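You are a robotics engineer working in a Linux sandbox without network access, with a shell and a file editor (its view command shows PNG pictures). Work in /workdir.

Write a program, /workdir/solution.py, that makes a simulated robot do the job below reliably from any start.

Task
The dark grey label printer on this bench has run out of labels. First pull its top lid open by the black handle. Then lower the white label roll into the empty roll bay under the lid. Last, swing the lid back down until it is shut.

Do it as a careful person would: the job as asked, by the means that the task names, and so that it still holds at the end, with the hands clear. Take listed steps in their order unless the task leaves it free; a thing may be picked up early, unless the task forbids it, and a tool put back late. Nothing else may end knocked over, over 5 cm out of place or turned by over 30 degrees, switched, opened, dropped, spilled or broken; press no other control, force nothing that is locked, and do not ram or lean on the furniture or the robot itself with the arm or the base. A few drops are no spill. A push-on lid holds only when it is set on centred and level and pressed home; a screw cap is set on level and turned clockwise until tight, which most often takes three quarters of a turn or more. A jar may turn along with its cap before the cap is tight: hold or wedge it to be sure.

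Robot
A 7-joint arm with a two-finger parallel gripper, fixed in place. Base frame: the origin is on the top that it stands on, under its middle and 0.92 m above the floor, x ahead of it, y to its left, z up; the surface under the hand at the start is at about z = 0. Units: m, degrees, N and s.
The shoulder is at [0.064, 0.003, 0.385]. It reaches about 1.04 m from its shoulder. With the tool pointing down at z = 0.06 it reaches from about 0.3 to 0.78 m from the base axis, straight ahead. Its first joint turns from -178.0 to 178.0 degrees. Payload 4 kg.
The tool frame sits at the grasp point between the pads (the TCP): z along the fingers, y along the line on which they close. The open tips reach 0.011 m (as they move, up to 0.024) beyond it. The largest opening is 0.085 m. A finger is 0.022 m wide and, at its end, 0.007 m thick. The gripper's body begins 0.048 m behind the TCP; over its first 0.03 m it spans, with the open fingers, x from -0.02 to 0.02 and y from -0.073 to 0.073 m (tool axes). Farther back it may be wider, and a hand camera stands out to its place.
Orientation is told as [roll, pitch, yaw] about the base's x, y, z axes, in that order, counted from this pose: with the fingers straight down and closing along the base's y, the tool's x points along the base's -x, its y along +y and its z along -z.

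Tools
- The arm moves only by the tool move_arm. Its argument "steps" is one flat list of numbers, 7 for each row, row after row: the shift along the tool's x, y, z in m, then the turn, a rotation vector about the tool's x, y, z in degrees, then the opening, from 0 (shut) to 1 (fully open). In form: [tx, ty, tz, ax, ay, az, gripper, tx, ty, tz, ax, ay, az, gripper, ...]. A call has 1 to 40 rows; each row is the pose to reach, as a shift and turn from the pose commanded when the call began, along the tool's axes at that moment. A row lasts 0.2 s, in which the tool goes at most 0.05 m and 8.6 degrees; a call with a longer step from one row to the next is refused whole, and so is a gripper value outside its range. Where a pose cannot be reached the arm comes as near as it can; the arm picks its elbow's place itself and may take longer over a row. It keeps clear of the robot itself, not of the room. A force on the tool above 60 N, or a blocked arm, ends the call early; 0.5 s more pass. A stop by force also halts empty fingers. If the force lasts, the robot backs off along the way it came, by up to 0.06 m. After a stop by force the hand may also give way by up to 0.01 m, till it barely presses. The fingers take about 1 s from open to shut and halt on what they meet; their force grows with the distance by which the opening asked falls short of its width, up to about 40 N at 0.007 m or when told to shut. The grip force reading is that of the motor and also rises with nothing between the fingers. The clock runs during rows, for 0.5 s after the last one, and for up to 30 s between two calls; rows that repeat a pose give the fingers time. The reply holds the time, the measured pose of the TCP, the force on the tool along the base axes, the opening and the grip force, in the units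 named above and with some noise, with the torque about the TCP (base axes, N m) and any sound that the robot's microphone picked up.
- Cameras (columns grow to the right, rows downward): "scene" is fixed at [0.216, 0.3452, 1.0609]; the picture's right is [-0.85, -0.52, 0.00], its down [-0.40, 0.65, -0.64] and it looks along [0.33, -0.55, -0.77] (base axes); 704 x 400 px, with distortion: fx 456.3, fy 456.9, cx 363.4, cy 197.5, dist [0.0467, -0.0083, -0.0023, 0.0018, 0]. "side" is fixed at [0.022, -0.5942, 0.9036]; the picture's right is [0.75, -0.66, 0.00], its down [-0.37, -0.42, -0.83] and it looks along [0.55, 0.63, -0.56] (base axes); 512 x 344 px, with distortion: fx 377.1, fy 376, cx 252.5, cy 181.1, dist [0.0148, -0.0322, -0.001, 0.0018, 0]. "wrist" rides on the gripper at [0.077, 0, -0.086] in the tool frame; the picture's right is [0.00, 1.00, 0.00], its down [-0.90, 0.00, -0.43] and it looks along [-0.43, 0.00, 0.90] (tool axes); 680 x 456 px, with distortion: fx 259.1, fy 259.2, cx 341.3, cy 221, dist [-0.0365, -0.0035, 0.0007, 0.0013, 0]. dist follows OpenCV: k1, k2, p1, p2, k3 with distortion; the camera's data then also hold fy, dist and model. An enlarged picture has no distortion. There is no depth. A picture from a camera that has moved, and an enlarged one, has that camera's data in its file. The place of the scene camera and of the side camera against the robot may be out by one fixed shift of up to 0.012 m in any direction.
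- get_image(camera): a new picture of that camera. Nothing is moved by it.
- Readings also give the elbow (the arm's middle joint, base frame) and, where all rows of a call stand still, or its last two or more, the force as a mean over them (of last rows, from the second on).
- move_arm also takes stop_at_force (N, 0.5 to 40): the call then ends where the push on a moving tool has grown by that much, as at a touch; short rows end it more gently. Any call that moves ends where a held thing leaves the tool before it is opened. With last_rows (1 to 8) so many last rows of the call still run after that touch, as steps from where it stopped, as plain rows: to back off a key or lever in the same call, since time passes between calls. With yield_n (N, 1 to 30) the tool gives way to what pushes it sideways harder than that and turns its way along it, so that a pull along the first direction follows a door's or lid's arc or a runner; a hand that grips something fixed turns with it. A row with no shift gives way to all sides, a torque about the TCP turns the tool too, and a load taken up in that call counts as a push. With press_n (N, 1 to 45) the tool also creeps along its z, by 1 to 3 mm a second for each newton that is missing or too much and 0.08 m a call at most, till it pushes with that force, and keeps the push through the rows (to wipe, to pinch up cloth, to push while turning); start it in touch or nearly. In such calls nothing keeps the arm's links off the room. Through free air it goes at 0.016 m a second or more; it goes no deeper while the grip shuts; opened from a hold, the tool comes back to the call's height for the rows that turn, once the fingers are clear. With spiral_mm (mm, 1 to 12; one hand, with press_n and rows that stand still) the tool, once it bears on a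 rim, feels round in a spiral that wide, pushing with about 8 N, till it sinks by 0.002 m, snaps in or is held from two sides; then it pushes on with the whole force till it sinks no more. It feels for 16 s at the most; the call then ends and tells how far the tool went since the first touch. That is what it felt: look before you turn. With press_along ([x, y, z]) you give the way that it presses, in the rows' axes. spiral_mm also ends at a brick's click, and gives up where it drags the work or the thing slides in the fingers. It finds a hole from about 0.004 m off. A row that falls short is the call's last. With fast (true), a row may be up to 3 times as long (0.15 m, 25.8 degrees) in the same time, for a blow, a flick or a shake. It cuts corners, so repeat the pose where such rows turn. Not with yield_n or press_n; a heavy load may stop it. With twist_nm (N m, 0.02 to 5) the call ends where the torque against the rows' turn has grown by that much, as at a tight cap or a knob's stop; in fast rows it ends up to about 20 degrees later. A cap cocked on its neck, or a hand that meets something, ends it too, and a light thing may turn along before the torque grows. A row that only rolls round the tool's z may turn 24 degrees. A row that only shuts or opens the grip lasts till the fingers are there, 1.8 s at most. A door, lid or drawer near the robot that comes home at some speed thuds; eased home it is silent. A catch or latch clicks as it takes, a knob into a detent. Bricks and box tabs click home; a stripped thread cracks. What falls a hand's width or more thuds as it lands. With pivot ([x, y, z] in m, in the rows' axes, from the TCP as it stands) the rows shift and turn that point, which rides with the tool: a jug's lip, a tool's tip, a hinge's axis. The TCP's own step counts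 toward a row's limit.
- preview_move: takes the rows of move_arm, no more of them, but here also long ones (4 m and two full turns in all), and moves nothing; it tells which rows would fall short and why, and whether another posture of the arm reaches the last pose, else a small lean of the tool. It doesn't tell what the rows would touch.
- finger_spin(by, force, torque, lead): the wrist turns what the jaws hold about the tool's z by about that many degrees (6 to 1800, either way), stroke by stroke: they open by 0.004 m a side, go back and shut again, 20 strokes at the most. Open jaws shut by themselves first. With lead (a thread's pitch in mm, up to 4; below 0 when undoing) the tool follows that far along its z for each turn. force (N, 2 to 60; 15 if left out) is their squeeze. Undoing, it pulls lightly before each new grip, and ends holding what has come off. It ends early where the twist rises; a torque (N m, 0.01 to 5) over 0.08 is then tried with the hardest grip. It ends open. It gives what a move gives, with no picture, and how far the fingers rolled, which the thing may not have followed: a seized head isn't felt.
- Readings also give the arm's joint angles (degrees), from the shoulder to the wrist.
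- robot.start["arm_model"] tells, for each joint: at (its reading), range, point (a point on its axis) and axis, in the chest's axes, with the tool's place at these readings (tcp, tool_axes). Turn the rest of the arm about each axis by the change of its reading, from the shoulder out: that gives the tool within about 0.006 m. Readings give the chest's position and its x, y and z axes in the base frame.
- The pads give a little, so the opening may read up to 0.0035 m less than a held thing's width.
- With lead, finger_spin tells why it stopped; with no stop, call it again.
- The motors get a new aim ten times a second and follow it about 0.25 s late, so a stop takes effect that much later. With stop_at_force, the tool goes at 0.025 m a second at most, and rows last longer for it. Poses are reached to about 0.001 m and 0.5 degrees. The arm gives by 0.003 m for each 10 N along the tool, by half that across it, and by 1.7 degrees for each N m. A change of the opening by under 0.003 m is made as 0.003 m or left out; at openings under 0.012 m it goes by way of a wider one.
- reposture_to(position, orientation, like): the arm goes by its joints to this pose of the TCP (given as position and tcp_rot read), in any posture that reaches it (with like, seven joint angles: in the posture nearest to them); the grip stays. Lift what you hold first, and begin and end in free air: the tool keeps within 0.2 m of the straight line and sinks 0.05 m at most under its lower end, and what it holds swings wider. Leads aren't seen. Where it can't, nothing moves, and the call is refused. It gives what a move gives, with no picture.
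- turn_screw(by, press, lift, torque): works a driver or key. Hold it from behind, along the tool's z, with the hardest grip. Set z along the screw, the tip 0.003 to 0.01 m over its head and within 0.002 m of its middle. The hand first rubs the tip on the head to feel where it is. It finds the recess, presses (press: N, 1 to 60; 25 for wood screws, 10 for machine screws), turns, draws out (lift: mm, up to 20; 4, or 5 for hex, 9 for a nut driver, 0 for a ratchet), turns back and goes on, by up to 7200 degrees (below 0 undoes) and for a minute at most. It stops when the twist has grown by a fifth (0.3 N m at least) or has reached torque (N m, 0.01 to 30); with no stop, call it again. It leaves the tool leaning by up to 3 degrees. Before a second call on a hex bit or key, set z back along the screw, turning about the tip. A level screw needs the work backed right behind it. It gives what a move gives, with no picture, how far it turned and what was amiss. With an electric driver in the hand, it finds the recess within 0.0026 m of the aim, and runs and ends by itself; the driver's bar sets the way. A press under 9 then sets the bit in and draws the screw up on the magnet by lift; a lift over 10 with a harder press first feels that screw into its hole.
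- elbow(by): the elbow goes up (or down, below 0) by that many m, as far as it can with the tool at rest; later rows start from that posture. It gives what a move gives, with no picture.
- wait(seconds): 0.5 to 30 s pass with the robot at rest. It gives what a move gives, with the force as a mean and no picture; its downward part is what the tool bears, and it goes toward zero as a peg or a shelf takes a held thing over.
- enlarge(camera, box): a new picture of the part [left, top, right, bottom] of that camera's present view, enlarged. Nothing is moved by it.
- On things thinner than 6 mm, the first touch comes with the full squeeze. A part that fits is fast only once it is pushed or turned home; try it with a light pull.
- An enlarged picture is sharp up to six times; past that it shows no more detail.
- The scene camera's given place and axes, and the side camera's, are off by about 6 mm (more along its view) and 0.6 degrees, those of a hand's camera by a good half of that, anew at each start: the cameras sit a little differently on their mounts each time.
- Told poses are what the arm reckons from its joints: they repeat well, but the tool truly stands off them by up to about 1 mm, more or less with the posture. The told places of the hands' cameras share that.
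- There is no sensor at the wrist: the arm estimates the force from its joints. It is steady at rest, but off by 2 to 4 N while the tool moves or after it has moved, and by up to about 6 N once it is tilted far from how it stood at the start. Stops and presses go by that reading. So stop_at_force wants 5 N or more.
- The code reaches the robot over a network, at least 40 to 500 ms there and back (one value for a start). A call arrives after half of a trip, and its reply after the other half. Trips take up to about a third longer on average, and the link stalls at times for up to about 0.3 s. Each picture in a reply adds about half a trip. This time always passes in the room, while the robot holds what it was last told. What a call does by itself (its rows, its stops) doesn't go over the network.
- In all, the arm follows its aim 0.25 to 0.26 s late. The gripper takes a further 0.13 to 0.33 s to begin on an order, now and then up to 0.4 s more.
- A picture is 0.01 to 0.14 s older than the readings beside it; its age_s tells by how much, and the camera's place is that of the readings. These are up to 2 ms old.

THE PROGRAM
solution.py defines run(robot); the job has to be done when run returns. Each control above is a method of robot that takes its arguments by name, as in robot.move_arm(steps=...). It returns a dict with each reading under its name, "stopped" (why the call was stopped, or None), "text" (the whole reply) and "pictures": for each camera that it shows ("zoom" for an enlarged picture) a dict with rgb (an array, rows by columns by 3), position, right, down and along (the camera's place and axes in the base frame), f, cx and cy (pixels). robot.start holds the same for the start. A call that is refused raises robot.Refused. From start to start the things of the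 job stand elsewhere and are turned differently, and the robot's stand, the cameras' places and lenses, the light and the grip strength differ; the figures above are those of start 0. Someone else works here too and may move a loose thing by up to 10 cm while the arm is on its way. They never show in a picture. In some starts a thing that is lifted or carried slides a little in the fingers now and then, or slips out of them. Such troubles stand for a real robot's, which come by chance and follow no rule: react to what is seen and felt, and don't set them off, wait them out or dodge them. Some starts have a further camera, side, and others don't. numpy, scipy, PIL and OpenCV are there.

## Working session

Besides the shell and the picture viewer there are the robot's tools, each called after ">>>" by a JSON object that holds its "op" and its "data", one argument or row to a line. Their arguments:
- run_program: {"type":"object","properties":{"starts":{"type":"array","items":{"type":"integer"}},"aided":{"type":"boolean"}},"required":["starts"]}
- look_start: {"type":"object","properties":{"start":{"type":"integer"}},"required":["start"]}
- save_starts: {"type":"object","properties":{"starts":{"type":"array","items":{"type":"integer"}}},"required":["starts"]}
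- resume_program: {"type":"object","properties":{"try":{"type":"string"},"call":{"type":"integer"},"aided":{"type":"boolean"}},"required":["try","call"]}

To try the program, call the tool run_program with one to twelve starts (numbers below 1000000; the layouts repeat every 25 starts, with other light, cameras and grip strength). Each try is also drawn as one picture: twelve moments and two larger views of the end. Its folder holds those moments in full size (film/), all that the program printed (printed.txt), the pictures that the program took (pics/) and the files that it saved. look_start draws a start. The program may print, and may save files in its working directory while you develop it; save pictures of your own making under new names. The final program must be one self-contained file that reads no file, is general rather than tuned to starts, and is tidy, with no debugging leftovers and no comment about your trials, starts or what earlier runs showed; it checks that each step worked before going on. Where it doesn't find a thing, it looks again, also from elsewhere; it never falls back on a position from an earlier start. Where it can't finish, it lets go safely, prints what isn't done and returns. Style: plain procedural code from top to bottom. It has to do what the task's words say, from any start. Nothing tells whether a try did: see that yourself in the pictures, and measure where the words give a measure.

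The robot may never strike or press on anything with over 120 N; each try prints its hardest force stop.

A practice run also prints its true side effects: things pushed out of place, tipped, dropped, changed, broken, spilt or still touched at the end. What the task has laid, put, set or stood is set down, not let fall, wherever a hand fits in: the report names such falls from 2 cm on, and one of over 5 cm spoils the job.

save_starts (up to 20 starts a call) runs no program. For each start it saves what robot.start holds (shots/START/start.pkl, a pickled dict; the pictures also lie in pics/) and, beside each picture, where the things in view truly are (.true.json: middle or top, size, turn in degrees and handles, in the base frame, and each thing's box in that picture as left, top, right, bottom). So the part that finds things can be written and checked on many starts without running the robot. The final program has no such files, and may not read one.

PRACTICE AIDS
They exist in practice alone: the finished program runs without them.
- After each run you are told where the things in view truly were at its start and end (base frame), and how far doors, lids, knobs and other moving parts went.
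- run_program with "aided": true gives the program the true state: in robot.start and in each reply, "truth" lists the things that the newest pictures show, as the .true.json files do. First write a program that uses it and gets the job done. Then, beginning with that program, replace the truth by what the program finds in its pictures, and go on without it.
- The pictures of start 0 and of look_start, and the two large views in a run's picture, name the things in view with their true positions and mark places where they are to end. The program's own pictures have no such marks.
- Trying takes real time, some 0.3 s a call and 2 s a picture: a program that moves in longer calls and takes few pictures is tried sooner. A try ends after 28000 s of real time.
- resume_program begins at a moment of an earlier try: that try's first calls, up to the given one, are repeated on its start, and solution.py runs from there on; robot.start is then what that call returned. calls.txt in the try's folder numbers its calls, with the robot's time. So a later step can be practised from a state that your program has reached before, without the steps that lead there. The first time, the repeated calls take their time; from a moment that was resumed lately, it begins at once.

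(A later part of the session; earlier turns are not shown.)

```bash
cd /workdir; cat dev/p1.py dev/p3.py
```

```text
"""Load the label printer: pull the lid open, stand the roll in the bay, shut the lid.

Poses are 4 x 4 matrices in the base frame; units are m, degrees and N.
Printer frame: on the bench under the middle of the hinge, x along the hinge, y to the front.
Roll frame: in the middle of the end face that is gripped, z out of that face.
"""
from itertools import chain, islice, product
from types import SimpleNamespace

import cv2
import numpy as np
from scipy.optimize import least_squares
from scipy.sparse.csgraph import dijkstra
from scipy.spatial.transform import Rotation

X, Y, Z = np.eye(3)

PRINTER_HALF_WIDTH, PRINTER_LENGTH, PRINTER_TOP = 0.14, 0.433, 0.27
FRONT_TOP, FRONT_ROUNDING = 0.261, 0.011
LID_LENGTH, LID_THICKNESS, LID_BEVEL = 0.279, 0.018, 0.0075
HANDLE = (0.0, 0.25, 0.03)              # middle of the bar, from the hinge
BAR_THICKNESS = 0.011
BAY_MIDDLE, BAY_FLOOR, BAY_RIM = 0.128, 0.09, 0.25
ROLL_RADIUS, ROLL_HEIGHT, CORE_RADIUS = 0.055, 0.104, 0.022
ROLL_WALL, WALL_MIDDLE = 0.039, 0.0355  # as the jaws hold it, with one finger in the core
FULL_OPENING = 0.085


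class Stuck(Exception):
    """A step cannot be finished."""


# ---------------------------------------------------------------- poses

def shift(x=0.0, y=0.0, z=0.0):
    pose = np.eye(4)
    pose[:3, 3] = x, y, z
    return pose


def turn(axis, degrees):
    pose = np.eye(4)
    pose[:3, :3] = cv2.Rodrigues(np.asarray(axis, float) * np.radians(degrees))[0]
    return pose


def turn_about(point, axis, degrees):
    return shift(*point) @ turn(axis, degrees) @ shift(*np.negative(point))


DOWN = turn(Y, 180)                     # the tool with its fingers straight down


def inverse(pose):
    return np.linalg.inv(pose)


def place(pose, points):
    return np.asarray(points) @ pose[:3, :3].T + pose[:3, 3]


def as_step(pose):
    """A pose as six numbers: its shift and its rotation vector."""
    return np.r_[pose[:3, 3], Rotation.from_matrix(pose[:3, :3]).as_rotvec(degrees=True)]


def from_step(step):
    return shift(*step[:3]) @ turn(step[3:], 1.0)


def between(start, end, length, angle):
    """Poses along the straight way to end, at most length and angle apart."""
    step = as_step(inverse(start) @ end)
    count = int(max(np.linalg.norm(step[:3]) / length, np.linalg.norm(step[3:]) / angle)) + 1
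    return [start @ from_step(step * i / count) for i in range(1, count + 1)]


def tool_pose(reading):
    pose = shift(*reading["position"])
    pose[:3, :3] = Rotation.from_euler("xyz", reading["tcp_rot"], degrees=True).as_matrix()
    return pose @ DOWN


def lid_pose(printer, angle):
    return printer @ shift(z=PRINTER_TOP) @ turn(X, angle)


def heading_of(pose):
    return np.degrees(np.arctan2(pose[1, 0], pose[0, 0]))


# ---------------------------------------------------------------- the arm and its room

def read_arm(start):
    model = start["arm_model"]
    chest = shift(*start["chest position"])
    chest[:3, :3] = np.transpose(start["chest axes"])
    tool = shift(*model["tcp"])
    tool[:3, :3] = Rotation.from_matrix(np.transpose(model["tool_axes"])).as_matrix()
    axes = np.array(model["axis"]) @ chest[:3, :3].T
    low, high = np.transpose(model["range"])
    spare = np.array([8, 5, 8, 8, 8, 3, 8])
    return SimpleNamespace(at=np.array(model["at"]), low=low + spare, high=high - spare,
                           points=place(chest, model["point"]), tool=chest @ tool,
                           axes=axes / np.linalg.norm(axes, axis=1, keepdims=True))


def forward(arm, joints):
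    """The tool's pose, and a point on each joint's axis with that axis."""
    moved, points, axes = np.eye(4), [], []
    for point, axis, angle in zip(arm.points, arm.axes, joints - arm.at):
        points.append(place(moved, point))
        axes.append(moved[:3, :3] @ axis)
        link = turn(axis, angle)
        link[:3, 3] = point - link[:3, :3] @ point
        moved = moved @ link
    return moved @ arm.tool, np.array(points), np.array(axes)


def solve_joints(arm, pose, joints, hold_elbow=False):
    """Joint angles near the given ones that put the tool at pose, or None."""
    for _ in range(30):
        tool, points, axes = forward(arm, joints)
        twist = cv2.Rodrigues(pose[:3, :3] @ tool[:3, :3].T)[0].ravel()
        error = np.r_[pose[:3, 3] - tool[:3, 3], 0.3 * twist]
        if np.linalg.norm(error) < 3e-4:
            return joints
        jacobian = np.vstack([np.cross(axes, tool[:3, 3] - points).T, 0.3 * axes.T])
        if hold_elbow:
            jacobian[:, 2] = 0
        change = np.degrees(jacobian.T @ np.linalg.solve(jacobian @ jacobian.T + 1e-4 * np.eye(6), error))
        joints = joints + change * min(1.0, 25 / np.abs(change).max())
    return None


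def tipping_axis(arm, point):
    """The level axis about which a turn tips an upright thing at this point toward the shoulder."""
    axis = np.cross(point - arm.points[1], Z)
    return axis / np.linalg.norm(axis)


def balls(start, end, count):
    """A row of balls, each (x, y, z, radius)."""
    return np.linspace(start, end, count)


def finger_tip(width):
    """How far the tips reach beyond the TCP at this opening."""
    return np.sqrt(0.0575 ** 2 - (width / 2 - 0.0055) ** 2) - 0.033


def hand_shape(width):
    """Balls that outline the hand, in the tool frame."""
    tip, pad = finger_tip(width), width / 2
    parts = [balls((0, 0, -0.125, 0.04), (0, 0, -0.31, 0.05), 9),
             balls((0, -0.025, -0.075, 0.02), (0, 0.025, -0.075, 0.02), 3),
             balls((0.08, -0.01, -0.1, 0.022), (0.08, 0.01, -0.1, 0.022), 2),
             balls((0.06, -0.03, -0.155, 0.022), (0.06, 0.03, -0.155, 0.022), 3),
             balls((-0.045, 0, -0.1, 0.02), (-0.045, 0, -0.115, 0.02), 2)]
    outline = np.array([(0.011, pad, tip, 0), (0.011, pad + 0.007, tip, 0),
                        (0.007, pad + 0.0135, tip - 0.006, 0), (0.0135, pad + 0.032, tip - 0.05, 0),
                        (0.0135, 0.063 + 0.14 * width, -0.072, 0)])
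    finger = np.vstack([balls(a, b, n) for a, b, n in zip(outline, outline[1:], (2, 2, 12, 8))])
    return np.vstack(parts + [finger * (x, y, 1, 1) for x, y in product((1, -1), repeat=2)])


def place_balls(pose, shape):
    return np.c_[place(pose, shape[:, :3]), shape[:, 3]]


def arm_shape(arm, joints, hand):
    """Balls that outline the moving part of the robot, in the base frame."""
    tool, points, _ = forward(arm, joints)
    shoulder, elbow, wrist = points[[1, 3, 5]]
    return np.vstack([balls((*shoulder, 0.055), (*elbow, 0.06), 10),
                      balls((*elbow, 0.06), (*wrist, 0.06), 9), place_balls(tool, hand)])


def box_gap(shape, pose, low, high, bevel=0.0):
    """The least distance from any of the balls to a box."""
    low, high = np.array(low) + bevel, np.array(high) - bevel
    beyond = np.abs(place(inverse(pose), shape[:, :3]) - (low + high) / 2) - (high - low) / 2
    distance = np.linalg.norm(np.maximum(beyond, 0), axis=1) + np.minimum(beyond.max(axis=1), 0)
    return (distance - bevel - shape[:, 3]).min()


def lid_gap(shape, lid):
    return box_gap(shape, lid, (-PRINTER_HALF_WIDTH, 0, -LID_THICKNESS),
                   (PRINTER_HALF_WIDTH, LID_LENGTH, 0), LID_BEVEL)


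def room_gap(rig, shape, lid_angle=None):
    """The least distance to the bench, the robot's stand and mast, and the printer's fixed parts;
    with a lid angle, to the lid and its handle too."""
    base, half = np.eye(4), PRINTER_HALF_WIDTH
    gaps = [(shape[:, 2] - shape[:, 3]).min(),
            box_gap(shape, base, (-0.11, -0.13, 0), (0.12, 0.23, 0.11)),
            box_gap(shape, base, (0.01, -0.05, 0), (0.11, 0.05, 0.27)),
            box_gap(shape, base, (-0.085, 0.145, 0), (-0.035, 0.195, 0.8), 0.02),
            box_gap(shape, base, (-0.1, 0.09, 0.79), (0.045, 0.27, 0.92), 0.02)]
    if rig.printer is not None:
        gaps += [box_gap(shape, rig.printer, (-half, 0, 0), (half, LID_LENGTH, BAY_RIM)),
                 box_gap(shape, rig.printer, (-half, LID_LENGTH, 0), (half, PRINTER_LENGTH, FRONT_TOP)),
                 box_gap(shape, rig.printer, (-0.09, PRINTER_LENGTH, 0), (0.09, PRINTER_LENGTH + 0.05, 0.19))]
        if lid_angle is not None:
            lid = lid_pose(rig.printer, lid_angle)
            gaps += [lid_gap(shape, lid), box_gap(shape, lid, (-0.056, 0.244, 0), (0.056, 0.256, 0.036))]
    return min(gaps)


# ---------------------------------------------------------------- planning

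def allowed(rig, joints, hand, margin, lid_angle):
    """Whether a posture lies within the joints' ranges and keeps clear of the known room."""
    return (joints is not None and np.all(joints > rig.arm.low) and np.all(joints < rig.arm.high)
            and room_gap(rig, arm_shape(rig.arm, joints, hand), lid_angle) > margin)


def postures(rig, pose, hand, margin, lid_angle):
    """Allowed postures for a tool pose, the most upright elbow first."""
    wrist = place(pose, (0, 0, -0.31)) - rig.arm.points[1]
    if np.linalg.norm(wrist) > 0.74:
        return
    for elbow in (0, 25, -25, 50, -50):
        joints = np.array([np.degrees(np.arctan2(wrist[1], wrist[0])), 25, elbow, 70, 0, 60, 0])
        seen_from_tool = inverse(forward(rig.arm, joints)[0]) @ pose
        joints[6] = -np.degrees(np.arctan2(seen_from_tool[1, 0], seen_from_tool[0, 0]))
        joints = solve_joints(rig.arm, pose, joints, hold_elbow=True)
        if joints is not None and allowed(rig, (joints + 180) % 360 - 180, hand, margin, lid_angle):
            yield (joints + 180) % 360 - 180


def strain(joints):
    """How awkward a posture is: the elbow swung out, or joints near their ends."""
    easy = np.clip(joints, (-120, -20, 0, 25, -70, -100, -120), (120, 72, 0, 125, 70, 100, 120))
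    return np.abs(joints - easy) @ (1, 2, 0.5, 2, 0.5, 2, 1)


def strain_along(rig, joints, way, margin):
    """The worst strain as the arm follows a list of (lid angle, tool pose); infinite if its links can't."""
    worst = 0.0
    for lid_angle, pose in way:
        joints = solve_joints(rig.arm, pose, joints)
        if not allowed(rig, joints, np.array([(0, 0, -0.25, 0.05)]), margin, lid_angle):
            return np.inf
        worst = max(worst, strain(joints))
    return worst


def easiest_start(rig, way, hand, margin):
    """The least strain with which a way can be followed and the posture to begin it in, or None."""
    lid_angle, first = way[0]
    options = [(strain_along(rig, joints, way, margin), joints)
               for joints in postures(rig, first, hand, 0.008, lid_angle)]
    return min((option for option in options if option[0] < np.inf), key=lambda option: option[0], default=None)


def way_points(rig, joints):
    """Postures that may serve to get away from this one: with the tool lifted, and with the arm drawn up."""
    tool = forward(rig.arm, joints)[0]
    lifted = [solve_joints(rig.arm, shift(x, y, z) @ tool, joints) for z in (0.07, 0.17, 0.3)
              for x, y in ((0, 0), (0.05, 0), (-0.05, 0), (0, 0.05), (0, -0.05))]
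    lifted += [joints - (0, lift, 0, 0, 0, 0, 0) for lift in (6, 15)]
    drawn_up = [np.array([joints[0] + swing, shoulder, 0, elbow, 0, 180 - shoulder - elbow, joints[6]])
                for swing in (0, 25, -25) for shoulder, elbow in ((-8, 88), (8, 60), (15, 75), (25, 45))]
    return lifted + drawn_up


def find_route(rig, start, goal, hand):
    """Postures to pass on the way to the goal so that the arm keeps clear, or None."""
    ends = [arm_shape(rig.arm, joints, hand) for joints in (start, goal)]
    end_gaps = [room_gap(rig, shape, rig.lid) for shape in ends]

    def keeps_off(joints):
        shape = arm_shape(rig.arm, joints, hand)
        near_ends = [gap - 0.003 + 0.12 * np.linalg.norm(shape[-1] - end[-1]) for gap, end in zip(end_gaps, ends)]
        return room_gap(rig, shape, rig.lid) > min(0.04, *near_ends)

    def clear(a, b):
        line = np.linspace(a, b, int(np.abs(b - a).max() / 2) + 2)
        return all(map(keeps_off, line[4::8])) and all(map(keeps_off, line))

    if clear(start, goal):
        return [goal]
    nodes = np.array([start, goal] + [joints for joints in way_points(rig, start) + way_points(rig, goal)
                                      if allowed(rig, joints, hand, 0, rig.lid) and keeps_off(joints)])
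    lengths, passed = np.linalg.norm(nodes[:, None] - nodes, axis=2) + 20, set()
    while (onward := dijkstra(lengths, indices=1, return_predecessors=True)[1])[0] >= 0:
        route = [0]
        while route[-1] != 1:
            route.append(onward[route[-1]])
        for a, b in zip(route, route[1:]):
            if (a, b) not in passed and not clear(nodes[a], nodes[b]):
                lengths[a, b] = lengths[b, a] = np.inf
                break
            passed.add((a, b))
        else:
            return nodes[route[1:]]
    return None


# ---------------------------------------------------------------- moving

def take_reading(rig, reply, aim):
    """Note a reply and the pose now commanded. Tells whether the call ran to its end."""
    rig.now = reply
    done = not reply["stopped"] and not any(key.startswith("out of reach") for key in reply)
    rig.aim = aim if done else tool_pose(reply)
    return done


def move(rig, poses, width=None, speed=0.15, **options):
    """Move the tool along straight lines through the poses. Tells whether it got to the last."""
    rig.width = rig.width if width is None else width
    path = [rig.aim]
    for pose in poses:
        path += between(path[-1], pose, 0.2 * speed, 6)
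    for first in range(1, len(path), 40):
        part = path[first:first + 40]
        rows = [np.r_[as_step(inverse(rig.aim) @ pose), rig.width / FULL_OPENING] for pose in part]
        if not take_reading(rig, rig.robot.move_arm(steps=np.ravel(rows).tolist(), **options), part[-1]):
            return False
    return True


def set_jaws(rig, width):
    """Open or shut the jaws where they are. Gives the opening reached."""
    move(rig, [rig.aim], width)
    return rig.now["opening"]


def grips(rig, width, within):
    return abs(rig.now["opening"] - width) < within and rig.now["finger_force"] > 10


def carried_shape(rig):
    """The hand, with the roll if it holds it."""
    hand = hand_shape(rig.now["opening"])
    if rig.held is None:
        return hand
    rims = [np.c_[circle(ROLL_RADIUS, z, 16), np.zeros(16)] for z in np.linspace(0, -ROLL_HEIGHT, 7)]
    return np.vstack([place_balls(rig.held, np.vstack(rims)), hand])


def reposture(rig, pose, joints):
    """Go by the joints to a pose; where the robot refuses that, lead the tool along the same way."""
    angles = Rotation.from_matrix((pose @ DOWN)[:3, :3]).as_euler("xyz", degrees=True)
    try:
        reply = rig.robot.reposture_to(position=pose[:3, 3].tolist(), orientation=angles.tolist(), like=joints.tolist())
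    except rig.robot.Refused:
        way = np.linspace(rig.now["joint angles"], joints, 8)[1:-1]
        return move(rig, [forward(rig.arm, posture)[0] for posture in way] + [pose])
    return take_reading(rig, reply, pose)


def leave_mast(rig):
    """Swing the arm away from the head on its mast if it stands close beside it."""
    joints = np.array(rig.now["joint angles"])
    if room_gap(rig, arm_shape(rig.arm, joints, carried_shape(rig))) < 0.03:
        joints[0] -= 25
        reposture(rig, forward(rig.arm, joints)[0], joints)


def travel(rig, pose, goal):
    """Go to a pose in the given posture, round what is in the way. Tells whether it got there."""
    joints = np.array(rig.now["joint angles"])
    route = find_route(rig, joints, goal, carried_shape(rig))
    if route is None:
        return False
    for target in route:
        count = int(np.abs((target - joints) / (45, 35, 45, 45, 60, 60, 120)).max()) + 1
        for joints in np.linspace(joints, target, count + 1)[1:]:
            if not reposture(rig, pose if np.allclose(joints, goal) else forward(rig.arm, joints)[0], joints):
                return False
    return True


def look(rig, camera="wrist"):
    if camera == "wrist":
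        rig.now = rig.robot.wait(seconds=0.5)
    return read_view(rig, rig.robot.get_image(camera=camera)["pictures"][camera], camera)


def look_at(rig, target, distance, headings):
    """A view of the target from about this far above it, with the hand turned to one of the headings."""
    sideways, sight = tipping_axis(rig.arm, target), np.array([-0.14, 0, 0.99])
    for lean, farther, heading in product((0, 12, 24, 40), (0, 0.08, 0.16), headings):
        spot = (0.077, 0, -0.086) + (distance + farther) * sight
        pose = shift(*target) @ turn(sideways, lean) @ turn(Z, heading) @ DOWN @ shift(*-spot)
        joints = next(postures(rig, pose, hand_shape(FULL_OPENING), 0.03, rig.lid), None)
        if joints is not None and travel(rig, pose, joints):
            return look(rig)
    return None


def nearest_first(rig, headings):
    """Headings of the hand in the order of how far they are from the present one."""
    return sorted(headings, key=lambda heading: -(turn(Z, heading) @ DOWN)[:3, 0] @ rig.aim[:3, 0])


def look_around(rig):
    """Views from the fixed cameras, and then from the wrist, high over one part of the bench after another."""
    for camera in rig.fixed_cameras:
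        yield look(rig, camera)
    yield look(rig)
    for bearing in (0, -45, -90, -135, 45, 80):
        joints = np.array([bearing, 10, 0, 50, 0, 105, 0.0])
        if travel(rig, forward(rig.arm, joints)[0], joints):
            yield look(rig)
            for camera in rig.fixed_cameras:
                yield look(rig, camera)
```

```bash
cd /workdir; cat dev/p4.py
```

```text
# ---------------------------------------------------------------- the printer

LID_TOLERANCE = 2.5                     # by how much the lid's angle as seen may be off


def find_printer(rig):
    """Measure where the printer stands, and with it how the wrist camera truly sits on the hand."""
    views = [read_view(rig, picture, name) for name, picture in rig.robot.start["pictures"].items()]
    more_views, rejected = look_around(rig), []
    leave_mast(rig)
    for _ in range(4):
        rig.printer = guess = guess_printer(views, rejected)
        middle = place(guess, (0, PRINTER_LENGTH / 2, PRINTER_TOP))
        inward = np.degrees(np.arctan2(-middle[1], -middle[0]))
        rolls = np.copysign(1, rig.now["joint angles"][6]) * np.array([135, 45, -45, -135])
        close = [look_at(rig, middle, distance, [inward - roll])
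                 for roll, distance in zip(rolls, (0.38, 0.28, 0.38, 0.28))]
        close = [view for view in close if view is not None]
        if len(close) >= 3:
            ends = [guess, guess @ shift(y=PRINTER_LENGTH) @ turn(Z, 180)]
            fits = [fit_model(close, PRINTER_MODEL, end, (0.02, 0.02, 0.001, 0, 0, 5), (0.003,) * 3 + (0.25,) * 3,
                              (30, 16, 8, 4, 2)) for end in ends]
            contrasts = [handle_contrast(close, printer) for printer, _, _ in fits]
            printer, mount, share = fits[np.argmax(contrasts)]
            if share > 0.55 and max(contrasts) - min(contrasts) > 0.15:
                rig.printer, rig.mount = printer, mount
                return
        again = guess_printer(views + close, rejected)
        if np.linalg.norm(place(again, (0, PRINTER_LENGTH / 2, PRINTER_TOP)) - middle) < 0.02:
            rejected.append(middle)
        views += close + list(islice(more_views, 6))
    raise Stuck("the printer was not found")


def fit_lid(rig, view, angle):
    """How well the lid's outline fits a view near this angle, and the angle at which it fits best."""
    lid = lid_pose(rig.printer, angle)
    model = UNDERSIDE_MODEL if place(inverse(lid), view.pose[:3, 3])[2] < -0.08 else LID_MODEL
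    lid, _, share = fit_model([view], model, lid, (0.001, 0.001, 0.001, 4, 0, 0), searches=(12, 6, 3))
    angle = as_step(inverse(rig.printer) @ lid)[3]
    return share * (-LID_TOLERANCE < angle < 100 + LID_TOLERANCE), max(angle, 0.0)


def measure_lid_from_above(rig):
    """Look from high above how far open the lid stands. Tells whether it was seen."""
    for heading in nearest_first(rig, heading_of(rig.printer) + np.array([0, 180])):
        view = look_at(rig, place(rig.printer, (0, 0.15, PRINTER_TOP)), 0.45, [heading])
        if view is not None:
            fits = [fit_lid(rig, view, angle) for angle in (rig.lid, *range(0, 101, 4))]
            score, angle = max((share + 0.1 * (abs(angle - rig.lid) < LID_TOLERANCE), angle) for share, angle in fits)
            if score > 0.5:
                rig.lid = angle
                return True
    return False


def measure_lid(rig):
    """Look whether the lid stands where the hand left it, and else where it does. Tells whether it was seen."""
    share, angle = fit_lid(rig, look(rig), rig.lid)
    if share < 0.4 or abs(angle - rig.lid) > LID_TOLERANCE:
        return measure_lid_from_above(rig)
    rig.lid = angle
    return True


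# ---------------------------------------------------------------- the lid
#
# The jaws take the handle's bar and pull the lid up as far as the arm can hold on. Where that is short
# of upright, one finger is hooked in behind the bar and takes it the rest of the way.
# A hold is a function that gives the tool's pose for a lid angle.

WIDE_OPEN, OPEN_ENOUGH, SHUT_ENOUGH = 92, 86, 1.5
BAR_OPENING, BAR_BEYOND_TCP, SHUT_LEAN = 0.021, 0.012, -30


def bar_hold(printer, top, lean, tilt, side):
    """The jaws shut on the bar, tilted along it. The hand rolls round the bar toward the lid's front
    edge as the lid rises, till it has the given lean at the top."""
    return lambda angle: (lid_pose(printer, angle) @ shift(*HANDLE)
                          @ turn(X, np.interp(angle, (0, top), (SHUT_LEAN, lean))) @ turn(Y, tilt)
                          @ turn(Z, side) @ DOWN @ shift(z=-BAR_BEYOND_TCP))


def finger_hold(printer, lean, tilt, side, closing):
    """The open jaws astride the lid's front edge: the far finger's back on the bar,
    or, for closing, its pad on the lid."""
    spot, off, depth = ((0, LID_LENGTH - LID_BEVEL, 0), 0, 0.012) if closing else (HANDLE, 0.0185, 0.011)
    return lambda angle: (lid_pose(printer, angle) @ shift(*spot) @ turn(X, lean - angle) @ turn(Y, tilt)
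                          @ shift(0, off + FULL_OPENING / 2, -depth)
                          @ turn(Z, side) @ DOWN @ shift(z=-finger_tip(FULL_OPENING)))


def way_out(rig, pose, tip_over):
    """Poses from a hold on the lid to clear of it. Tipping the hand over on the way saves reach."""
    away = pose @ shift(z=-0.06)
    tips = place(away, (0, 0, 0.02))
    return [pose, pose @ shift(z=-0.02), turn_about(tips, rig.printer[:3, 0], -tip_over) @ away]


def arc(hold, start, end, step):
    return [hold(angle) for angle in np.linspace(start, end, int(abs(end - start) / step) + 2)]


def plan_stroke(rig, hold, start, end, width):
    """How to swing the lid from start to end in this hold, or None if the arm can't."""
    hand = hand_shape(width)
    for tip_over in (0, 15):
        way_in = way_out(rig, hold(start), tip_over * (start > 30))[::-1]
        leaving = way_out(rig, hold(end), tip_over * (end > 30))
        ends = [(start, pose) for pose in way_in] + [(end, pose) for pose in leaving]
        if any(np.linalg.norm(place(pose, (0, 0, -0.31)) - rig.arm.points[1]) > 0.735 for _, pose in ends):
            continue
        if width == BAR_OPENING and any(lid_gap(place_balls(pose, hand), lid_pose(rig.printer, angle)) < 0.0005
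                                        or room_gap(rig, place_balls(pose, hand)) < 0.004 for angle, pose in ends):
            continue
        way = ends[:3] + [(angle, hold(angle)) for angle in np.linspace(start, end, 7)[1:-1]] + ends[3:]
        if (best := easiest_start(rig, way, hand, 0.02)) is not None:
            return SimpleNamespace(hold=hold, width=width, start=start, end=end, tip_over=tip_over,
                                   strain=best[0], joints=best[1])
    return None


def easiest_stroke(rig, strokes):
    """Of some planned strokes, the one that is least awkward and nearest to the present posture, or None."""
    return min(filter(None, strokes), default=None,
               key=lambda stroke: stroke.strain + 0.1 * np.abs(stroke.joints - rig.now["joint angles"]).sum())


def plan_bar_stroke(rig, opening):
    """The stroke with the jaws on the bar that opens the lid widest, or shuts it from widest open."""
    tops = np.arange(WIDE_OPEN, 50, -2) if opening else np.arange(rig.lid, -0.1, -2)
    for top, tilts in product(tops, [(0, 15, -15, 30, -30), (38, -38, 45, -45)]):
        start, end = (rig.lid, top) if opening else (top, 0)
        stroke = easiest_stroke(rig, (
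            plan_stroke(rig, bar_hold(rig.printer, max(top, 50), lean, tilt, side), start, end, BAR_OPENING)
            for lean, tilt, side in product((-55, -62, -69, -75), tilts, (0, 180))))
        if stroke is not None:
            return stroke
    raise Stuck("the handle's way is out of reach")


def plan_finger_stroke(rig, ends, closing):
    """The stroke with one finger to the first of these angles that is in reach, or None."""
    for end, tilt, backward in product(ends, (0, 15, -15, 30, -30), range(95, 121 if closing else 111, 5)):
        holds = [finger_hold(rig.printer, max(end, rig.lid) - backward, tilt, side, closing) for side in (0, 180)]
        stroke = easiest_stroke(rig, (plan_stroke(rig, hold, rig.lid, end, FULL_OPENING) for hold in holds))
        if stroke is not None:
            return stroke
    return None


def lid_way_out(rig, stroke, angle):
    return way_out(rig, stroke.hold(angle), stroke.tip_over * (angle > 30))


def reach_lid(rig, stroke, play):
    """Go to the beginning of a stroke, off by so many degrees. Tells whether the fingers are in place."""
    set_jaws(rig, stroke.width)
    if not travel(rig, lid_way_out(rig, stroke, rig.lid)[-1], stroke.joints):
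        return False
    way = lid_way_out(rig, stroke, rig.lid + play)
    if move(rig, way[::-1], stop_at_force=12):
        return True
    move(rig, way[-1:], speed=0.05)
    return False


def leave_lid(rig, stroke, play):
    """Let go of the lid and draw the hand clear."""
    set_jaws(rig, stroke.width)
    move(rig, lid_way_out(rig, stroke, rig.lid + play), speed=0.05)


def swing_lid(rig, stroke, end, speed, **options):
    """Follow the lid's arc, and note the angle that the hand got to."""
    angles = np.linspace(rig.lid, end, int(abs(end - rig.lid) / 0.25) + 2)
    move(rig, arc(stroke.hold, rig.lid, end, 40 * speed), speed=speed, **options)
    rig.lid = min(angles.clip(0), key=lambda angle: np.linalg.norm(stroke.hold(angle)[:3, 3] - rig.now["position"]))


def swing_by_bar(rig, stroke):
    """Swing the lid by its handle; a lid that is to shut is eased down till it rests on the printer."""
    if not reach_lid(rig, stroke, 0):
        return
    set_jaws(rig, 0)
    if grips(rig, BAR_THICKNESS, 0.004):
        swing_lid(rig, stroke, max(stroke.end, min(rig.lid, 4)), 0.06)
        if stroke.end == 0 and rig.lid < 6:
            swing_lid(rig, stroke, -2, 0.01, stop_at_force=14)
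    leave_lid(rig, stroke, 0)


def swing_by_finger(rig, stroke):
    way = np.sign(stroke.end - rig.lid)
    if reach_lid(rig, stroke, -1.2 * way):
        swing_lid(rig, stroke, stroke.end, 0.04)
        leave_lid(rig, stroke, -0.4 * way)


def open_lid(rig):
    for _ in range(5):
        stroke = plan_bar_stroke(rig, True)
        if stroke.end > rig.lid + 6:
            swing_by_bar(rig, stroke)
        elif (stroke := plan_finger_stroke(rig, np.arange(WIDE_OPEN, rig.lid + 3, -2), False)) is not None:
            swing_by_finger(rig, stroke)
        else:
            break
        if measure_lid(rig) and rig.lid >= OPEN_ENOUGH:
            return
    if rig.lid < 70:
        raise Stuck("the lid did not come open")


def shut_lid(rig):
    for _ in range(6):
        stroke = plan_bar_stroke(rig, False)
        if stroke.start == rig.lid:
            swing_by_bar(rig, stroke)
        elif (stroke := plan_finger_stroke(rig, [stroke.start - 6], True)) is not None:
            swing_by_finger(rig, stroke)
        if rig.lid > SHUT_ENOUGH:
            measure_lid(rig)
        elif measure_lid_from_above(rig) and rig.lid < LID_TOLERANCE:
            return
    raise Stuck("the lid did not shut")


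# ---------------------------------------------------------------- the roll

GRIP_DEPTH, ROLL_OPENING = 0.036, 0.053
LIFTING_REACH = 0.69                    # of the TCP from the shoulder; stretched farther, the arm can't lift the roll
BENCH_LIFT, BAY_LIFT = 0.06, PRINTER_TOP + 0.035 - BAY_FLOOR


def roll_grip(finger, slant):
    """The tool's pose in the roll's frame: one finger in the core, the other outside toward +y.

    A hand that slants along the wall reaches farther. It grips less deep, to clear the bay's rim.
    """
    return (shift(0, WALL_MIDDLE - 0.00013 * slant, 0.0004 * slant - GRIP_DEPTH) @ turn(Z, finger) @ DOWN
            @ turn_about((0, 0, -0.015), Y, slant) @ shift(z=-finger_tip(ROLL_WALL)))


def tilted(grip, tilt):
    """A grip with the hand tilted outward over the wall, for a roll too far off to take upright."""
    return shift(z=0.0007 * tilt) @ turn_about(place(grip, (0, 0, finger_tip(ROLL_WALL))), X, -tilt) @ grip


def in_bay(rig):
    """The pose of the roll when it stands in the bay."""
    return rig.printer @ shift(0, BAY_MIDDLE, BAY_FLOOR + ROLL_HEIGHT)


def overreach(rig, pose):
    """How much too far out the tool would be for lifting the roll."""
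    return max(np.linalg.norm(pose[:2, 3] - rig.arm.points[1, :2]) - LIFTING_REACH, 0.0)


def spot_roll(view, near=(0, 0), within=1.1):
    """The pose of the standing roll that shows best in a view, roughly; or None."""
    found = [(score, top) for score, top in guess_rolls(view, ROLL_HEIGHT, near, within) if score > 0.55]
    return shift(*max(found, key=lambda pair: pair[0])[1]) if found else None


def measure_roll(view, expected):
    """The pose of the roll if it stands near the expected one, or None."""
    rough = spot_roll(view, expected[:2, 3], 0.25)
    roll, _, share = fit_model([view], ROLL_MODEL, expected if rough is None else rough, (0.01, 0.01, 0.001, 0, 0, 0))
    return roll if share > 0.6 else None


def find_roll(rig):
    """Look for the roll where it last stood, if it has been seen, and then all round."""
    for rough in chain([rig.roll], map(spot_roll, look_around(rig))):
        view = None if rough is None else look_at(rig, rough[:3, 3], 0.25, nearest_first(rig, range(0, 360, 30)))
        roll = None if view is None else measure_roll(view, rough)
        if roll is not None:
            return roll
    raise Stuck("the roll was not found")


def way_down(rig, spot, lift, tip):
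    """Poses of the roll from this high over a spot down to it. It is tipped toward the robot at first,
    which saves reach, and comes upright as it sinks."""
    foot = place(spot, (0, 0, -ROLL_HEIGHT))
    return [shift(z=share * lift) @ turn_about(foot, tipping_axis(rig.arm, foot), tip * share ** 2) @ spot
            for share in (1, 0.95, 0.85, 0.65, 0.45, 0.25, 0)]


def plan_lowering(rig, spot, lift, grip):
    """How to lower the roll to a spot in this grip, turned and tipped as little as may be; None if the arm can't."""
    plans = []
    for twist, tip in product((0, 15, -15), (0, 5, 9, 13)):
        way = way_down(rig, spot @ turn(Z, twist), lift, tip)
        best = easiest_start(rig, [(rig.lid, pose @ grip) for pose in way], hand_shape(ROLL_WALL), 0.008)
        if best is not None:
            plans.append(SimpleNamespace(way=way, grip=grip, joints=best[1], strain=best[0] + 3 * tip + abs(twist)))
    return min(plans, key=lambda plan: plan.strain, default=None)


def bay_lowerings(rig):
    """Plans for lowering the roll into the bay with either finger in its core; upright grips if they reach."""
    for slant in (0, 9):
        plans = [plan_lowering(rig, in_bay(rig), BAY_LIFT, roll_grip(finger, slant)) for finger in (0, 180)]
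        if any(plans):
            return list(filter(None, plans))
    raise Stuck("the bay is out of reach")


def plan_pick(rig, roll):
    """The turned roll frame, the grip, its tilt and the posture with which to take the roll."""
    hand, lowerings = hand_shape(ROLL_OPENING), bay_lowerings(rig)
    for tilt in (0, 6, 12, 18, 25, 32):
        options = []
        for heading, lowering in product(range(0, 360, 15), lowerings):
            turned = roll @ turn(Z, heading)
            way = [(rig.lid, shift(z=height) @ turned @ tilted(lowering.grip, tilt)) for height in (BENCH_LIFT, 0.03, 0)]
            gap = min(room_gap(rig, place_balls(pose, hand), rig.lid) for _, pose in way)
            if gap > 0.006 and (plan := easiest_start(rig, way, hand, 0.008)) is not None:
                cost = (plan[0] + lowering.strain + 0.05 * abs(plan[1][6]) - 2000 * min(gap, 0.04)
                        + 5000 * overreach(rig, turned @ lowering.grip))
                options.append((cost, turned, lowering.grip, tilt, plan[1]))
        if options:
            return min(options, key=lambda option: option[0])[1:]
    raise Stuck("the roll is out of reach")


def reach_roll(rig):
    """Bring the open jaws over the roll, following it if it has been moved. Gives the grip and tilt, or None."""
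    roll = find_roll(rig)
    for _ in range(4):
        rig.roll, grip, tilt, joints = plan_pick(rig, roll)
        if not travel(rig, shift(z=BENCH_LIFT) @ rig.roll @ tilted(grip, tilt), joints):
            return None
        roll = measure_roll(look(rig), rig.roll)
        if roll is None:
            return None
        if np.linalg.norm(roll[:3, 3] - rig.roll[:3, 3]) < 0.008:
            rig.roll[:3, 3] = roll[:3, 3]
            return grip, tilt
    return None


def draw_in(rig, grip):
    """Slide the gripped roll over the bench to where the arm can lift it."""
    upright = rig.roll @ grip
    inward = np.r_[rig.arm.points[1, :2] - upright[:2, 3], 0]
    inward *= (overreach(rig, upright) + 0.015) / np.linalg.norm(inward)
    for swing in (0, 25, -25, 45, -45):
        nearer = shift(*place(turn(Z, swing), inward) / np.cos(np.radians(swing))) @ rig.roll
        if room_gap(rig, place_balls(nearer, np.c_[circle(ROLL_RADIUS, 0), np.zeros(48)])) > 0.015:
            rig.roll = nearer
            move(rig, [shift(z=rig.aim[2, 3] - upright[2, 3]) @ nearer @ grip], stop_at_force=20)
            return


def holds_roll(rig):
    return grips(rig, ROLL_WALL, 0.008)


def measure_held(rig):
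    """Look how the roll sits in the hand. Tells whether it is still there."""
    view = look(rig)
    tool = tool_pose(rig.now)
    roll, _, share = fit_model([view], ROLL_MODEL, tool @ rig.held, (0.005, 0.005, 0.008, 6, 6, 0))
    if not holds_roll(rig):
        rig.held = None
    elif share > 0.5:
        rig.held = inverse(tool) @ roll
    return rig.held is not None


def leave_roll(rig):
    """Let go of the roll and draw the fingers up out of it."""
    set_jaws(rig, ROLL_OPENING)
    rig.held = None
    move(rig, [shift(z=BENCH_LIFT) @ rig.aim], speed=0.05)


def pick_roll(rig):
    """Take the roll by its wall and lift it a little. Tells whether it is held."""
    set_jaws(rig, ROLL_OPENING)
    if (hold := reach_roll(rig)) is None:
        return False
    grip, tilt = hold
    grasp = rig.roll @ tilted(grip, tilt)
    if move(rig, [shift(z=GRIP_DEPTH + 0.01) @ grasp]) and move(rig, [grasp], stop_at_force=8):
        set_jaws(rig, 0)
    if holds_roll(rig) and overreach(rig, rig.roll @ grip) > 0:
        draw_in(rig, grip)
    elif holds_roll(rig):
        rig.held = inverse(grip)
        move(rig, [shift(z=BENCH_LIFT) @ grasp], speed=0.06)
        if measure_held(rig):
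            return True
    leave_roll(rig)
    return False


def set_down(rig, spot, lift):
    """Carry the roll to this high over a spot, lower it till it stands there and let go.
    Where it meets something on the way down, it is lifted again."""
    plan = plan_lowering(rig, spot, lift, inverse(rig.held))
    arrived = plan is not None and travel(rig, plan.way[0] @ plan.grip, plan.joints)
    if not measure_held(rig) or not arrived:
        return
    way = [pose @ inverse(rig.held) for pose in plan.way]
    move(rig, way[1:3], speed=0.05)
    move(rig, way[3:-1] + [shift(z=-0.008) @ way[-1]], stop_at_force=10)
    if not holds_roll(rig) or rig.aim[2, 3] < way[-1][2, 3] + 0.015:
        leave_roll(rig)
    move(rig, [pose for pose in way[::-1] if pose[2, 3] > rig.aim[2, 3]], speed=0.1)


def shows_roll_at(view, spot):
    if view is None:
        return False
    roll, _, share = fit_model([view], ROLL_MODEL, spot, (0.005, 0.01, 0.01, 0, 0, 0))
    return share > 0.5 and np.linalg.norm(roll[:3, 3] - spot[:3, 3]) < 0.02


def roll_is_in_bay(rig):
    """Look into the bay from where the hand is, and again from above if the roll doesn't show."""
    spot, headings = in_bay(rig), nearest_first(rig, heading_of(rig.printer) + np.array([0, 180]))
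    return shows_roll_at(look(rig), spot) or shows_roll_at(look_at(rig, spot[:3, 3], 0.4, headings), spot)


def let_go(rig):
    """Stand a held roll back where it was taken or, failing that, on what lies below it."""
    if rig.held is not None:
        set_down(rig, rig.roll, BENCH_LIFT)
    if rig.held is not None:
        move(rig, [shift(z=-rig.aim[2, 3]) @ rig.aim], stop_at_force=10)
        leave_roll(rig)


def load_roll(rig):
    """Lower the roll into the bay. Where it doesn't go in, try a little to either side, then with a fresh grip."""
    for _ in range(6):
        if not pick_roll(rig):
            continue
        for aside in (0, 0.004, -0.004):
            if rig.held is not None:
                set_down(rig, in_bay(rig) @ shift(x=aside), BAY_LIFT)
        if rig.held is None and roll_is_in_bay(rig):
            return
        let_go(rig)
    raise Stuck("the roll did not get into the bay")


# ---------------------------------------------------------------- the job

def run(robot):
    start = robot.start
    rig = SimpleNamespace(robot=robot, now=start, aim=tool_pose(start), width=FULL_OPENING, arm=read_arm(start),
                          fixed_cameras=[name for name in start["pictures"] if name != "wrist"],
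                          mount=np.eye(4), printer=None, lid=0.0, roll=None, held=None)
    steps = [("find the printer", find_printer), ("open the lid", open_lid),
             ("put the roll in the bay", load_roll), ("shut the lid", shut_lid)]
    for index, (_, step) in enumerate(steps):
        try:
            step(rig)
        except (Stuck, robot.Refused) as reason:
            print(f"Stopped: {reason}. Not done: {', '.join(name for name, _ in steps[index:])}.")
            let_go(rig)
            return
    print("Done: the roll stands in the bay and the lid is shut.")
```

```bash
cd /workdir; cat dev/sweep.py; cat dev/dbg.py; cat dev/inject.py; cat dev/sum.py; ls runs | tail -12
```

```text
import sys,os; sys.path.insert(0,'dev')
from t2 import *
from multiprocessing import Pool
def D(k):
    d={n:(round(float(c.cell_contents))) for n,c in zip(k.hold.__code__.co_freevars,k.hold.__closure__) if n in('lean','tilt','side')}
    return f"{k.start:.0f}>{k.end:.0f} l{d['lean']} t{d['tilt']} s{d['side']} x{k.strain:.0f}"
def whole(rig,roll=None):
    out=[]; t=time.time()
    try:
        sw=plan_bar_stroke(rig,True); out.append('bar '+D(sw)); rig.lid=sw.end
        if rig.lid<86:
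            sw=plan_finger_stroke(rig,np.arange(92,rig.lid+3,-2),False)
            if sw is None: out.append('NOFINGER')
            else: out.append('fin '+D(sw)); rig.lid=sw.end
        if rig.lid<70: raise Stuck('lid')
        L=bay_lowerings(rig); b=min(L,key=lambda p:p.strain)
        out.append(f"low slant{np.degrees(np.arccos(-b.grip[2,2].clip(-1,1))):.0f} tip{np.degrees(np.arccos(b.way[0][2,2].clip(-1,1))):.0f} tw{heading_of(inverse(rig.printer)@b.way[-1]):.0f} x{b.strain:.0f} n{len(L)}")
        if roll is not None:
            r=plan_pick(rig,shift(*roll[:2],0.104)); out.append(f"pick h{heading_of(r[0]):.0f} t{r[2]}")
        sw=plan_bar_stroke(rig,False)
        if sw.start!=rig.lid:
            sw=plan_finger_stroke(rig,[sw.start-6],True)
            if sw is None: raise Stuck('no closing finger')
            out.append('fin '+D(sw)); rig.lid=sw.end; sw=plan_bar_stroke(rig,False)
        out.append('bar '+D(sw))
    except Stuck as e: out.append('STUCK '+str(e))
    return ' | '.join(out)+f' [{time.time()-t:.0f}s]'
def one(s):
    rig,T=mkrig(s); return f'{s} '+whole(rig,T['roll']['centre'] if 'roll' in T else None)
def synth(a):
    x,y,h=a; rig,T=mkrig(0); sh=rig.arm.points[1]
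    rig.printer=shift(*sh[:2])@turn(Z,h)@shift(-x,-y)
    return f'{a} d{np.hypot(x,y-0.128):.2f} '+whole(rig)
if __name__=='__main__':
    if sys.argv[1]=='synth':
        for l in Pool(2).imap(synth,eval(sys.argv[2])): print(l,flush=True)
    else:
        for l in Pool(2).imap(one,list(map(int,sys.argv[1:]))): print(l,flush=True)


# ======== development tracing (not part of the final program)
_print = print
def print(*a):
    with open('trace.txt', 'a') as f: _print(*a, file=f)
    if str(a[0])[:4] in ('Done', 'Stop'): _print(*a)
import time as _time, functools as _ft
np.set_printoptions(precision=4, suppress=True, linewidth=200)
def _fmt(v):
    if isinstance(v, np.ndarray) and v.shape == (4, 4): return 'pose' + str(as_step(v).round(4))
    if isinstance(v, np.ndarray): return (str(v.round(3)) if v.size < 7 else str(v.round().astype(int).tolist())) if v.size < 50 else 'arr'
    if isinstance(v, SimpleNamespace): return 'view' if hasattr(v, 'rgb') else str({k: ({n: round(float(c.cell_contents)) for n, c in zip(x.__code__.co_freevars, x.__closure__) if n in ('lean', 'tilt', 'side')} if k == 'hold' else _fmt(x[0] if k == 'way' else x)) for k, x in vars(v).items()})
    if isinstance(v, (tuple, list)): return '(' + ', '.join(_fmt(x) for x in v) + ')'
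    if isinstance(v, (float, np.floating)): return f'{v:.3f}'
    return str(v)
def _trace(name):
    fn = globals()[name]
    @_ft.wraps(fn)
    def w(*a, **k):
        t = _time.process_time(); out = fn(*a, **k); t = _time.process_time() - t
        if name != 'fit_model': print(f'# {name} -> {_fmt(out)}' + (f' [{t:.1f}s]' if t > 1 else ''))
        elif a[1] is ROLL_MODEL or a[1] is PRINTER_MODEL: print(f'# share {"roll" if a[1] is ROLL_MODEL else "printer"} {out[2]:.2f}')
        if name.startswith('measure_lid'): print(f'#   lidnow {a[0].lid:.1f}')
        if name == 'find_printer': print('#   printer', _fmt(a[0].printer), 'mount', _fmt(a[0].mount))
        if name == 'measure_held' and a[0].held is not None: print('#   held', _fmt(a[0].held @ DOWN))
        return out
    globals()[name] = w
for _n in TRACE: _trace(_n)
import pickle as _pk
_look = look
def look(rig, camera='wrist'):
    v = _look(rig, camera)
    with open('views.pkl', 'ab') as f:
        _pk.dump(dict(n=rig.robot.n, cam=camera, rgb=v.rgb.astype(np.uint8), free=v.free.astype(bool), pose=v.pose, lens=v.lens, distortion=v.distortion,
                      truth=dict(rig.robot.last), printer=rig.printer, held=rig.held, lid=rig.lid, tool=tool_pose(rig.now), opening=rig.now['opening']), f)
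    return v
class _Robot:
    def __init__(s, r): s.r = r; s.start = dict(r.start, pictures={k: v for k, v in r.start['pictures'].items() if not (NOSIDE and k == 'side')}); s.Refused = r.Refused; s.n = 0; s.last = {}
    def __getattr__(s, name):
        def call(**k):
            s.n += 1
            try: r = getattr(s.r, name)(**k)
            except s.Refused as e: print(s.n, name, 'REFUSED', e); raise
            msg = f'{s.n} {name[:6]}'
            if 'position' in r and name != 'wait':
                msg += f" t{r['t']} p{r['position']} r{r['tcp_rot']} F{r['force']} op{r['opening']}/{r['finger_force']} q{[round(v) for v in r['joint angles']]}"
            ex = {a: b for a, b in r.items() if a not in ('t','position','tcp_rot','force','torque','opening','finger_force','joint angles','stopped','text','pictures','elbow','chest position','chest axes','truth','mean force') and 'joints allow' not in a and 'stopped' not in a}
            if r.get('stopped'): msg += ' STOP ' + r['stopped'][:110]
            if ex: msg += ' ' + str(ex)
            for t in r.get('truth') or []:
                key = t['name'].split()[-1]
                val = t['now'] if key == 'lid' else (t['centre'], t['tilt'], t.get('yaw')) if key == 'roll' else None
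                if val is not None and s.last.get(key) != val: s.last[key] = val; msg += f' TRUE {key} {val}'
            if name not in ('wait','get_image') or 'TRUE' in msg: print(msg)
            return r
        return call
_run = run
def run(robot):
    for t in robot.start.get('truth') or []: print('TRUE', {k: v for k, v in t.items() if k in ('name', 'pivot', 'axis', 'centre')})
    _run(_Robot(robot))


# ======== fault injection (development only); the fault is chosen by the roll's layout
_FAULT = {}
_run2 = run
def run(robot):
    _FAULT['kind'] = KINDS[int(round(abs(robot.start['position'][0]) * 1e4)) % len(KINDS)]
    print('FAULT', _FAULT['kind'])
    _run2(robot)
def _drop(rig):
    _FAULT['kind'] = None
    w = rig.width; move(rig, [rig.aim], 0.056); move(rig, [rig.aim], w)
_move0 = move
def move(rig, poses, width=None, speed=0.15, **o):
    if _FAULT['kind'] == 'low' and rig.held is not None:
        _move0(rig, [shift(z=0.035) @ rig.aim], speed=0.06); _drop(rig); rig.aim = tool_pose(rig.now); return False
    return _move0(rig, poses, width, speed, **o)
_rep0 = reposture
def reposture(rig, pose, joints):
    if _FAULT['kind'] == 'mid' and rig.held is not None:
        _move0(rig, [shift(z=0.06) @ rig.aim], speed=0.06); _drop(rig); return False
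    return _rep0(rig, pose, joints)
_find0 = find_roll
def find_roll(rig):
    r = _find0(rig)
    if _FAULT['kind'] == 'moved':
        _FAULT['kind'] = None
        d = r[:3, 3] - place(rig.printer, (0, 0.2, 0)); d[2] = 0; d = np.cross(Z, d) / np.linalg.norm(d)
        return shift(*0.1 * d) @ r
    return r
_bay0 = in_bay
def in_bay(rig):
    return _bay0(rig) @ shift(y=0.2) if _FAULT['kind'] == 'blocked' and rig.held is not None else _bay0(rig)
import sys,re,glob,ast
import numpy as np
for run in sorted(glob.glob(sys.argv[1]),key=lambda r:int(r.split('start')[1])):
    f=glob.glob(run+'/**/trace.txt',recursive=True)
    if not f: print(run,'no trace'); continue
    L=open(f[0]).read().split('\n'); out=[]; lid=None; roll=None; piv=None; held=False; lastp=None; rel=[]; shares=[]
    for l in L:
        if l.startswith('TRUE') and 'pivot' in l: d=ast.literal_eval(l[5:]); piv=d['pivot']; ang=np.degrees(np.arctan2(d['axis'][1],d['axis'][0]))
        m=re.search(r' p(\[[^]]*\])',l)
        if m: lastp=np.array(ast.literal_eval(m.group(1)))
        m=re.search(r'TRUE lid (\S+)',l)
        if m: lid=float(m.group(1))
        m=re.search(r'op([\d.]+)/([\d.]+)',l)
        if m: held=0.03<float(m.group(1))<0.05 and float(m.group(2))>10; ff=m.group(2)
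        m=re.search(r'TRUE roll (\(.*\))',l)
        if m:
            r=ast.literal_eval(m.group(1))
            if held: rel.append(f"{1000*(lastp[2]-r[0][2]-0.052):.0f}"+(f"/{r[1]}°" if r[1]>1 else ''))
            elif roll is not None and np.linalg.norm(np.array(r[0])-roll[0])>0.012 and not washeld: out.append(f"MOVED@{l.split()[0]} {roll[0]}->{r[0]} tilt{r[1]}")
            roll=r; washeld=held
        if l.startswith('#   printer') and piv:
            v=[float(x) for x in re.findall(r'-?[\d.]+(?:e-?\d+)?',l)]; out.append(f"P err {1000*(v[0]-piv[0]):.1f},{1000*(v[1]-piv[1]):.1f},{1000*v[2]:.1f},{v[5]-ang:.2f}°")
        if l.startswith('# fit_lid'): fl=re.findall(r'-?[\d.]+',l); nf=locals().get('nf',0)+1; best=max(locals().get('best',(0,0)),(float(fl[0]),float(fl[1])))
        if l.startswith('#   lidnow') and nf: out.append(f"lid {lid}:{l.split()[-1]}({best[0]:.2f}{',hi' if nf>1 else ''})"); nf=0; best=(0,0)
        if l.startswith('# share roll'): shares.append(l.split()[-1][1:])
        if 'STOP' in l and 'changed by as much' not in l: out.append('STOP@'+l.split()[0]+' '+l.split('STOP')[1][:40])
        if 'out of reach' in l: out.append('SHORT@'+l.split()[0])
        if 'REFUSED' in l: out.append('REFUSED@'+l.split()[0])
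        if re.match(r'# (find_route|measure_roll|reach_lid|measure_lid|measure_lid_from_above|measure_held|roll_is_in_bay|plan_finger_stroke) -> (None|False)',l): out.append(l[2:].replace(' -> ','='))
        if l.startswith('# draw_in'): out.append('drawn')
        if l.startswith('Stop'): out.append(l)
    print(run[5:],'|',' | '.join(out),'| grip',' '.join(rel),'| sh',' '.join(shares))
026_start23
026_start24
028_start0
029_start13
029_start14
029_start2
029_start39
029_start4
029_start6
031_start139
031_start14
031_start39
```

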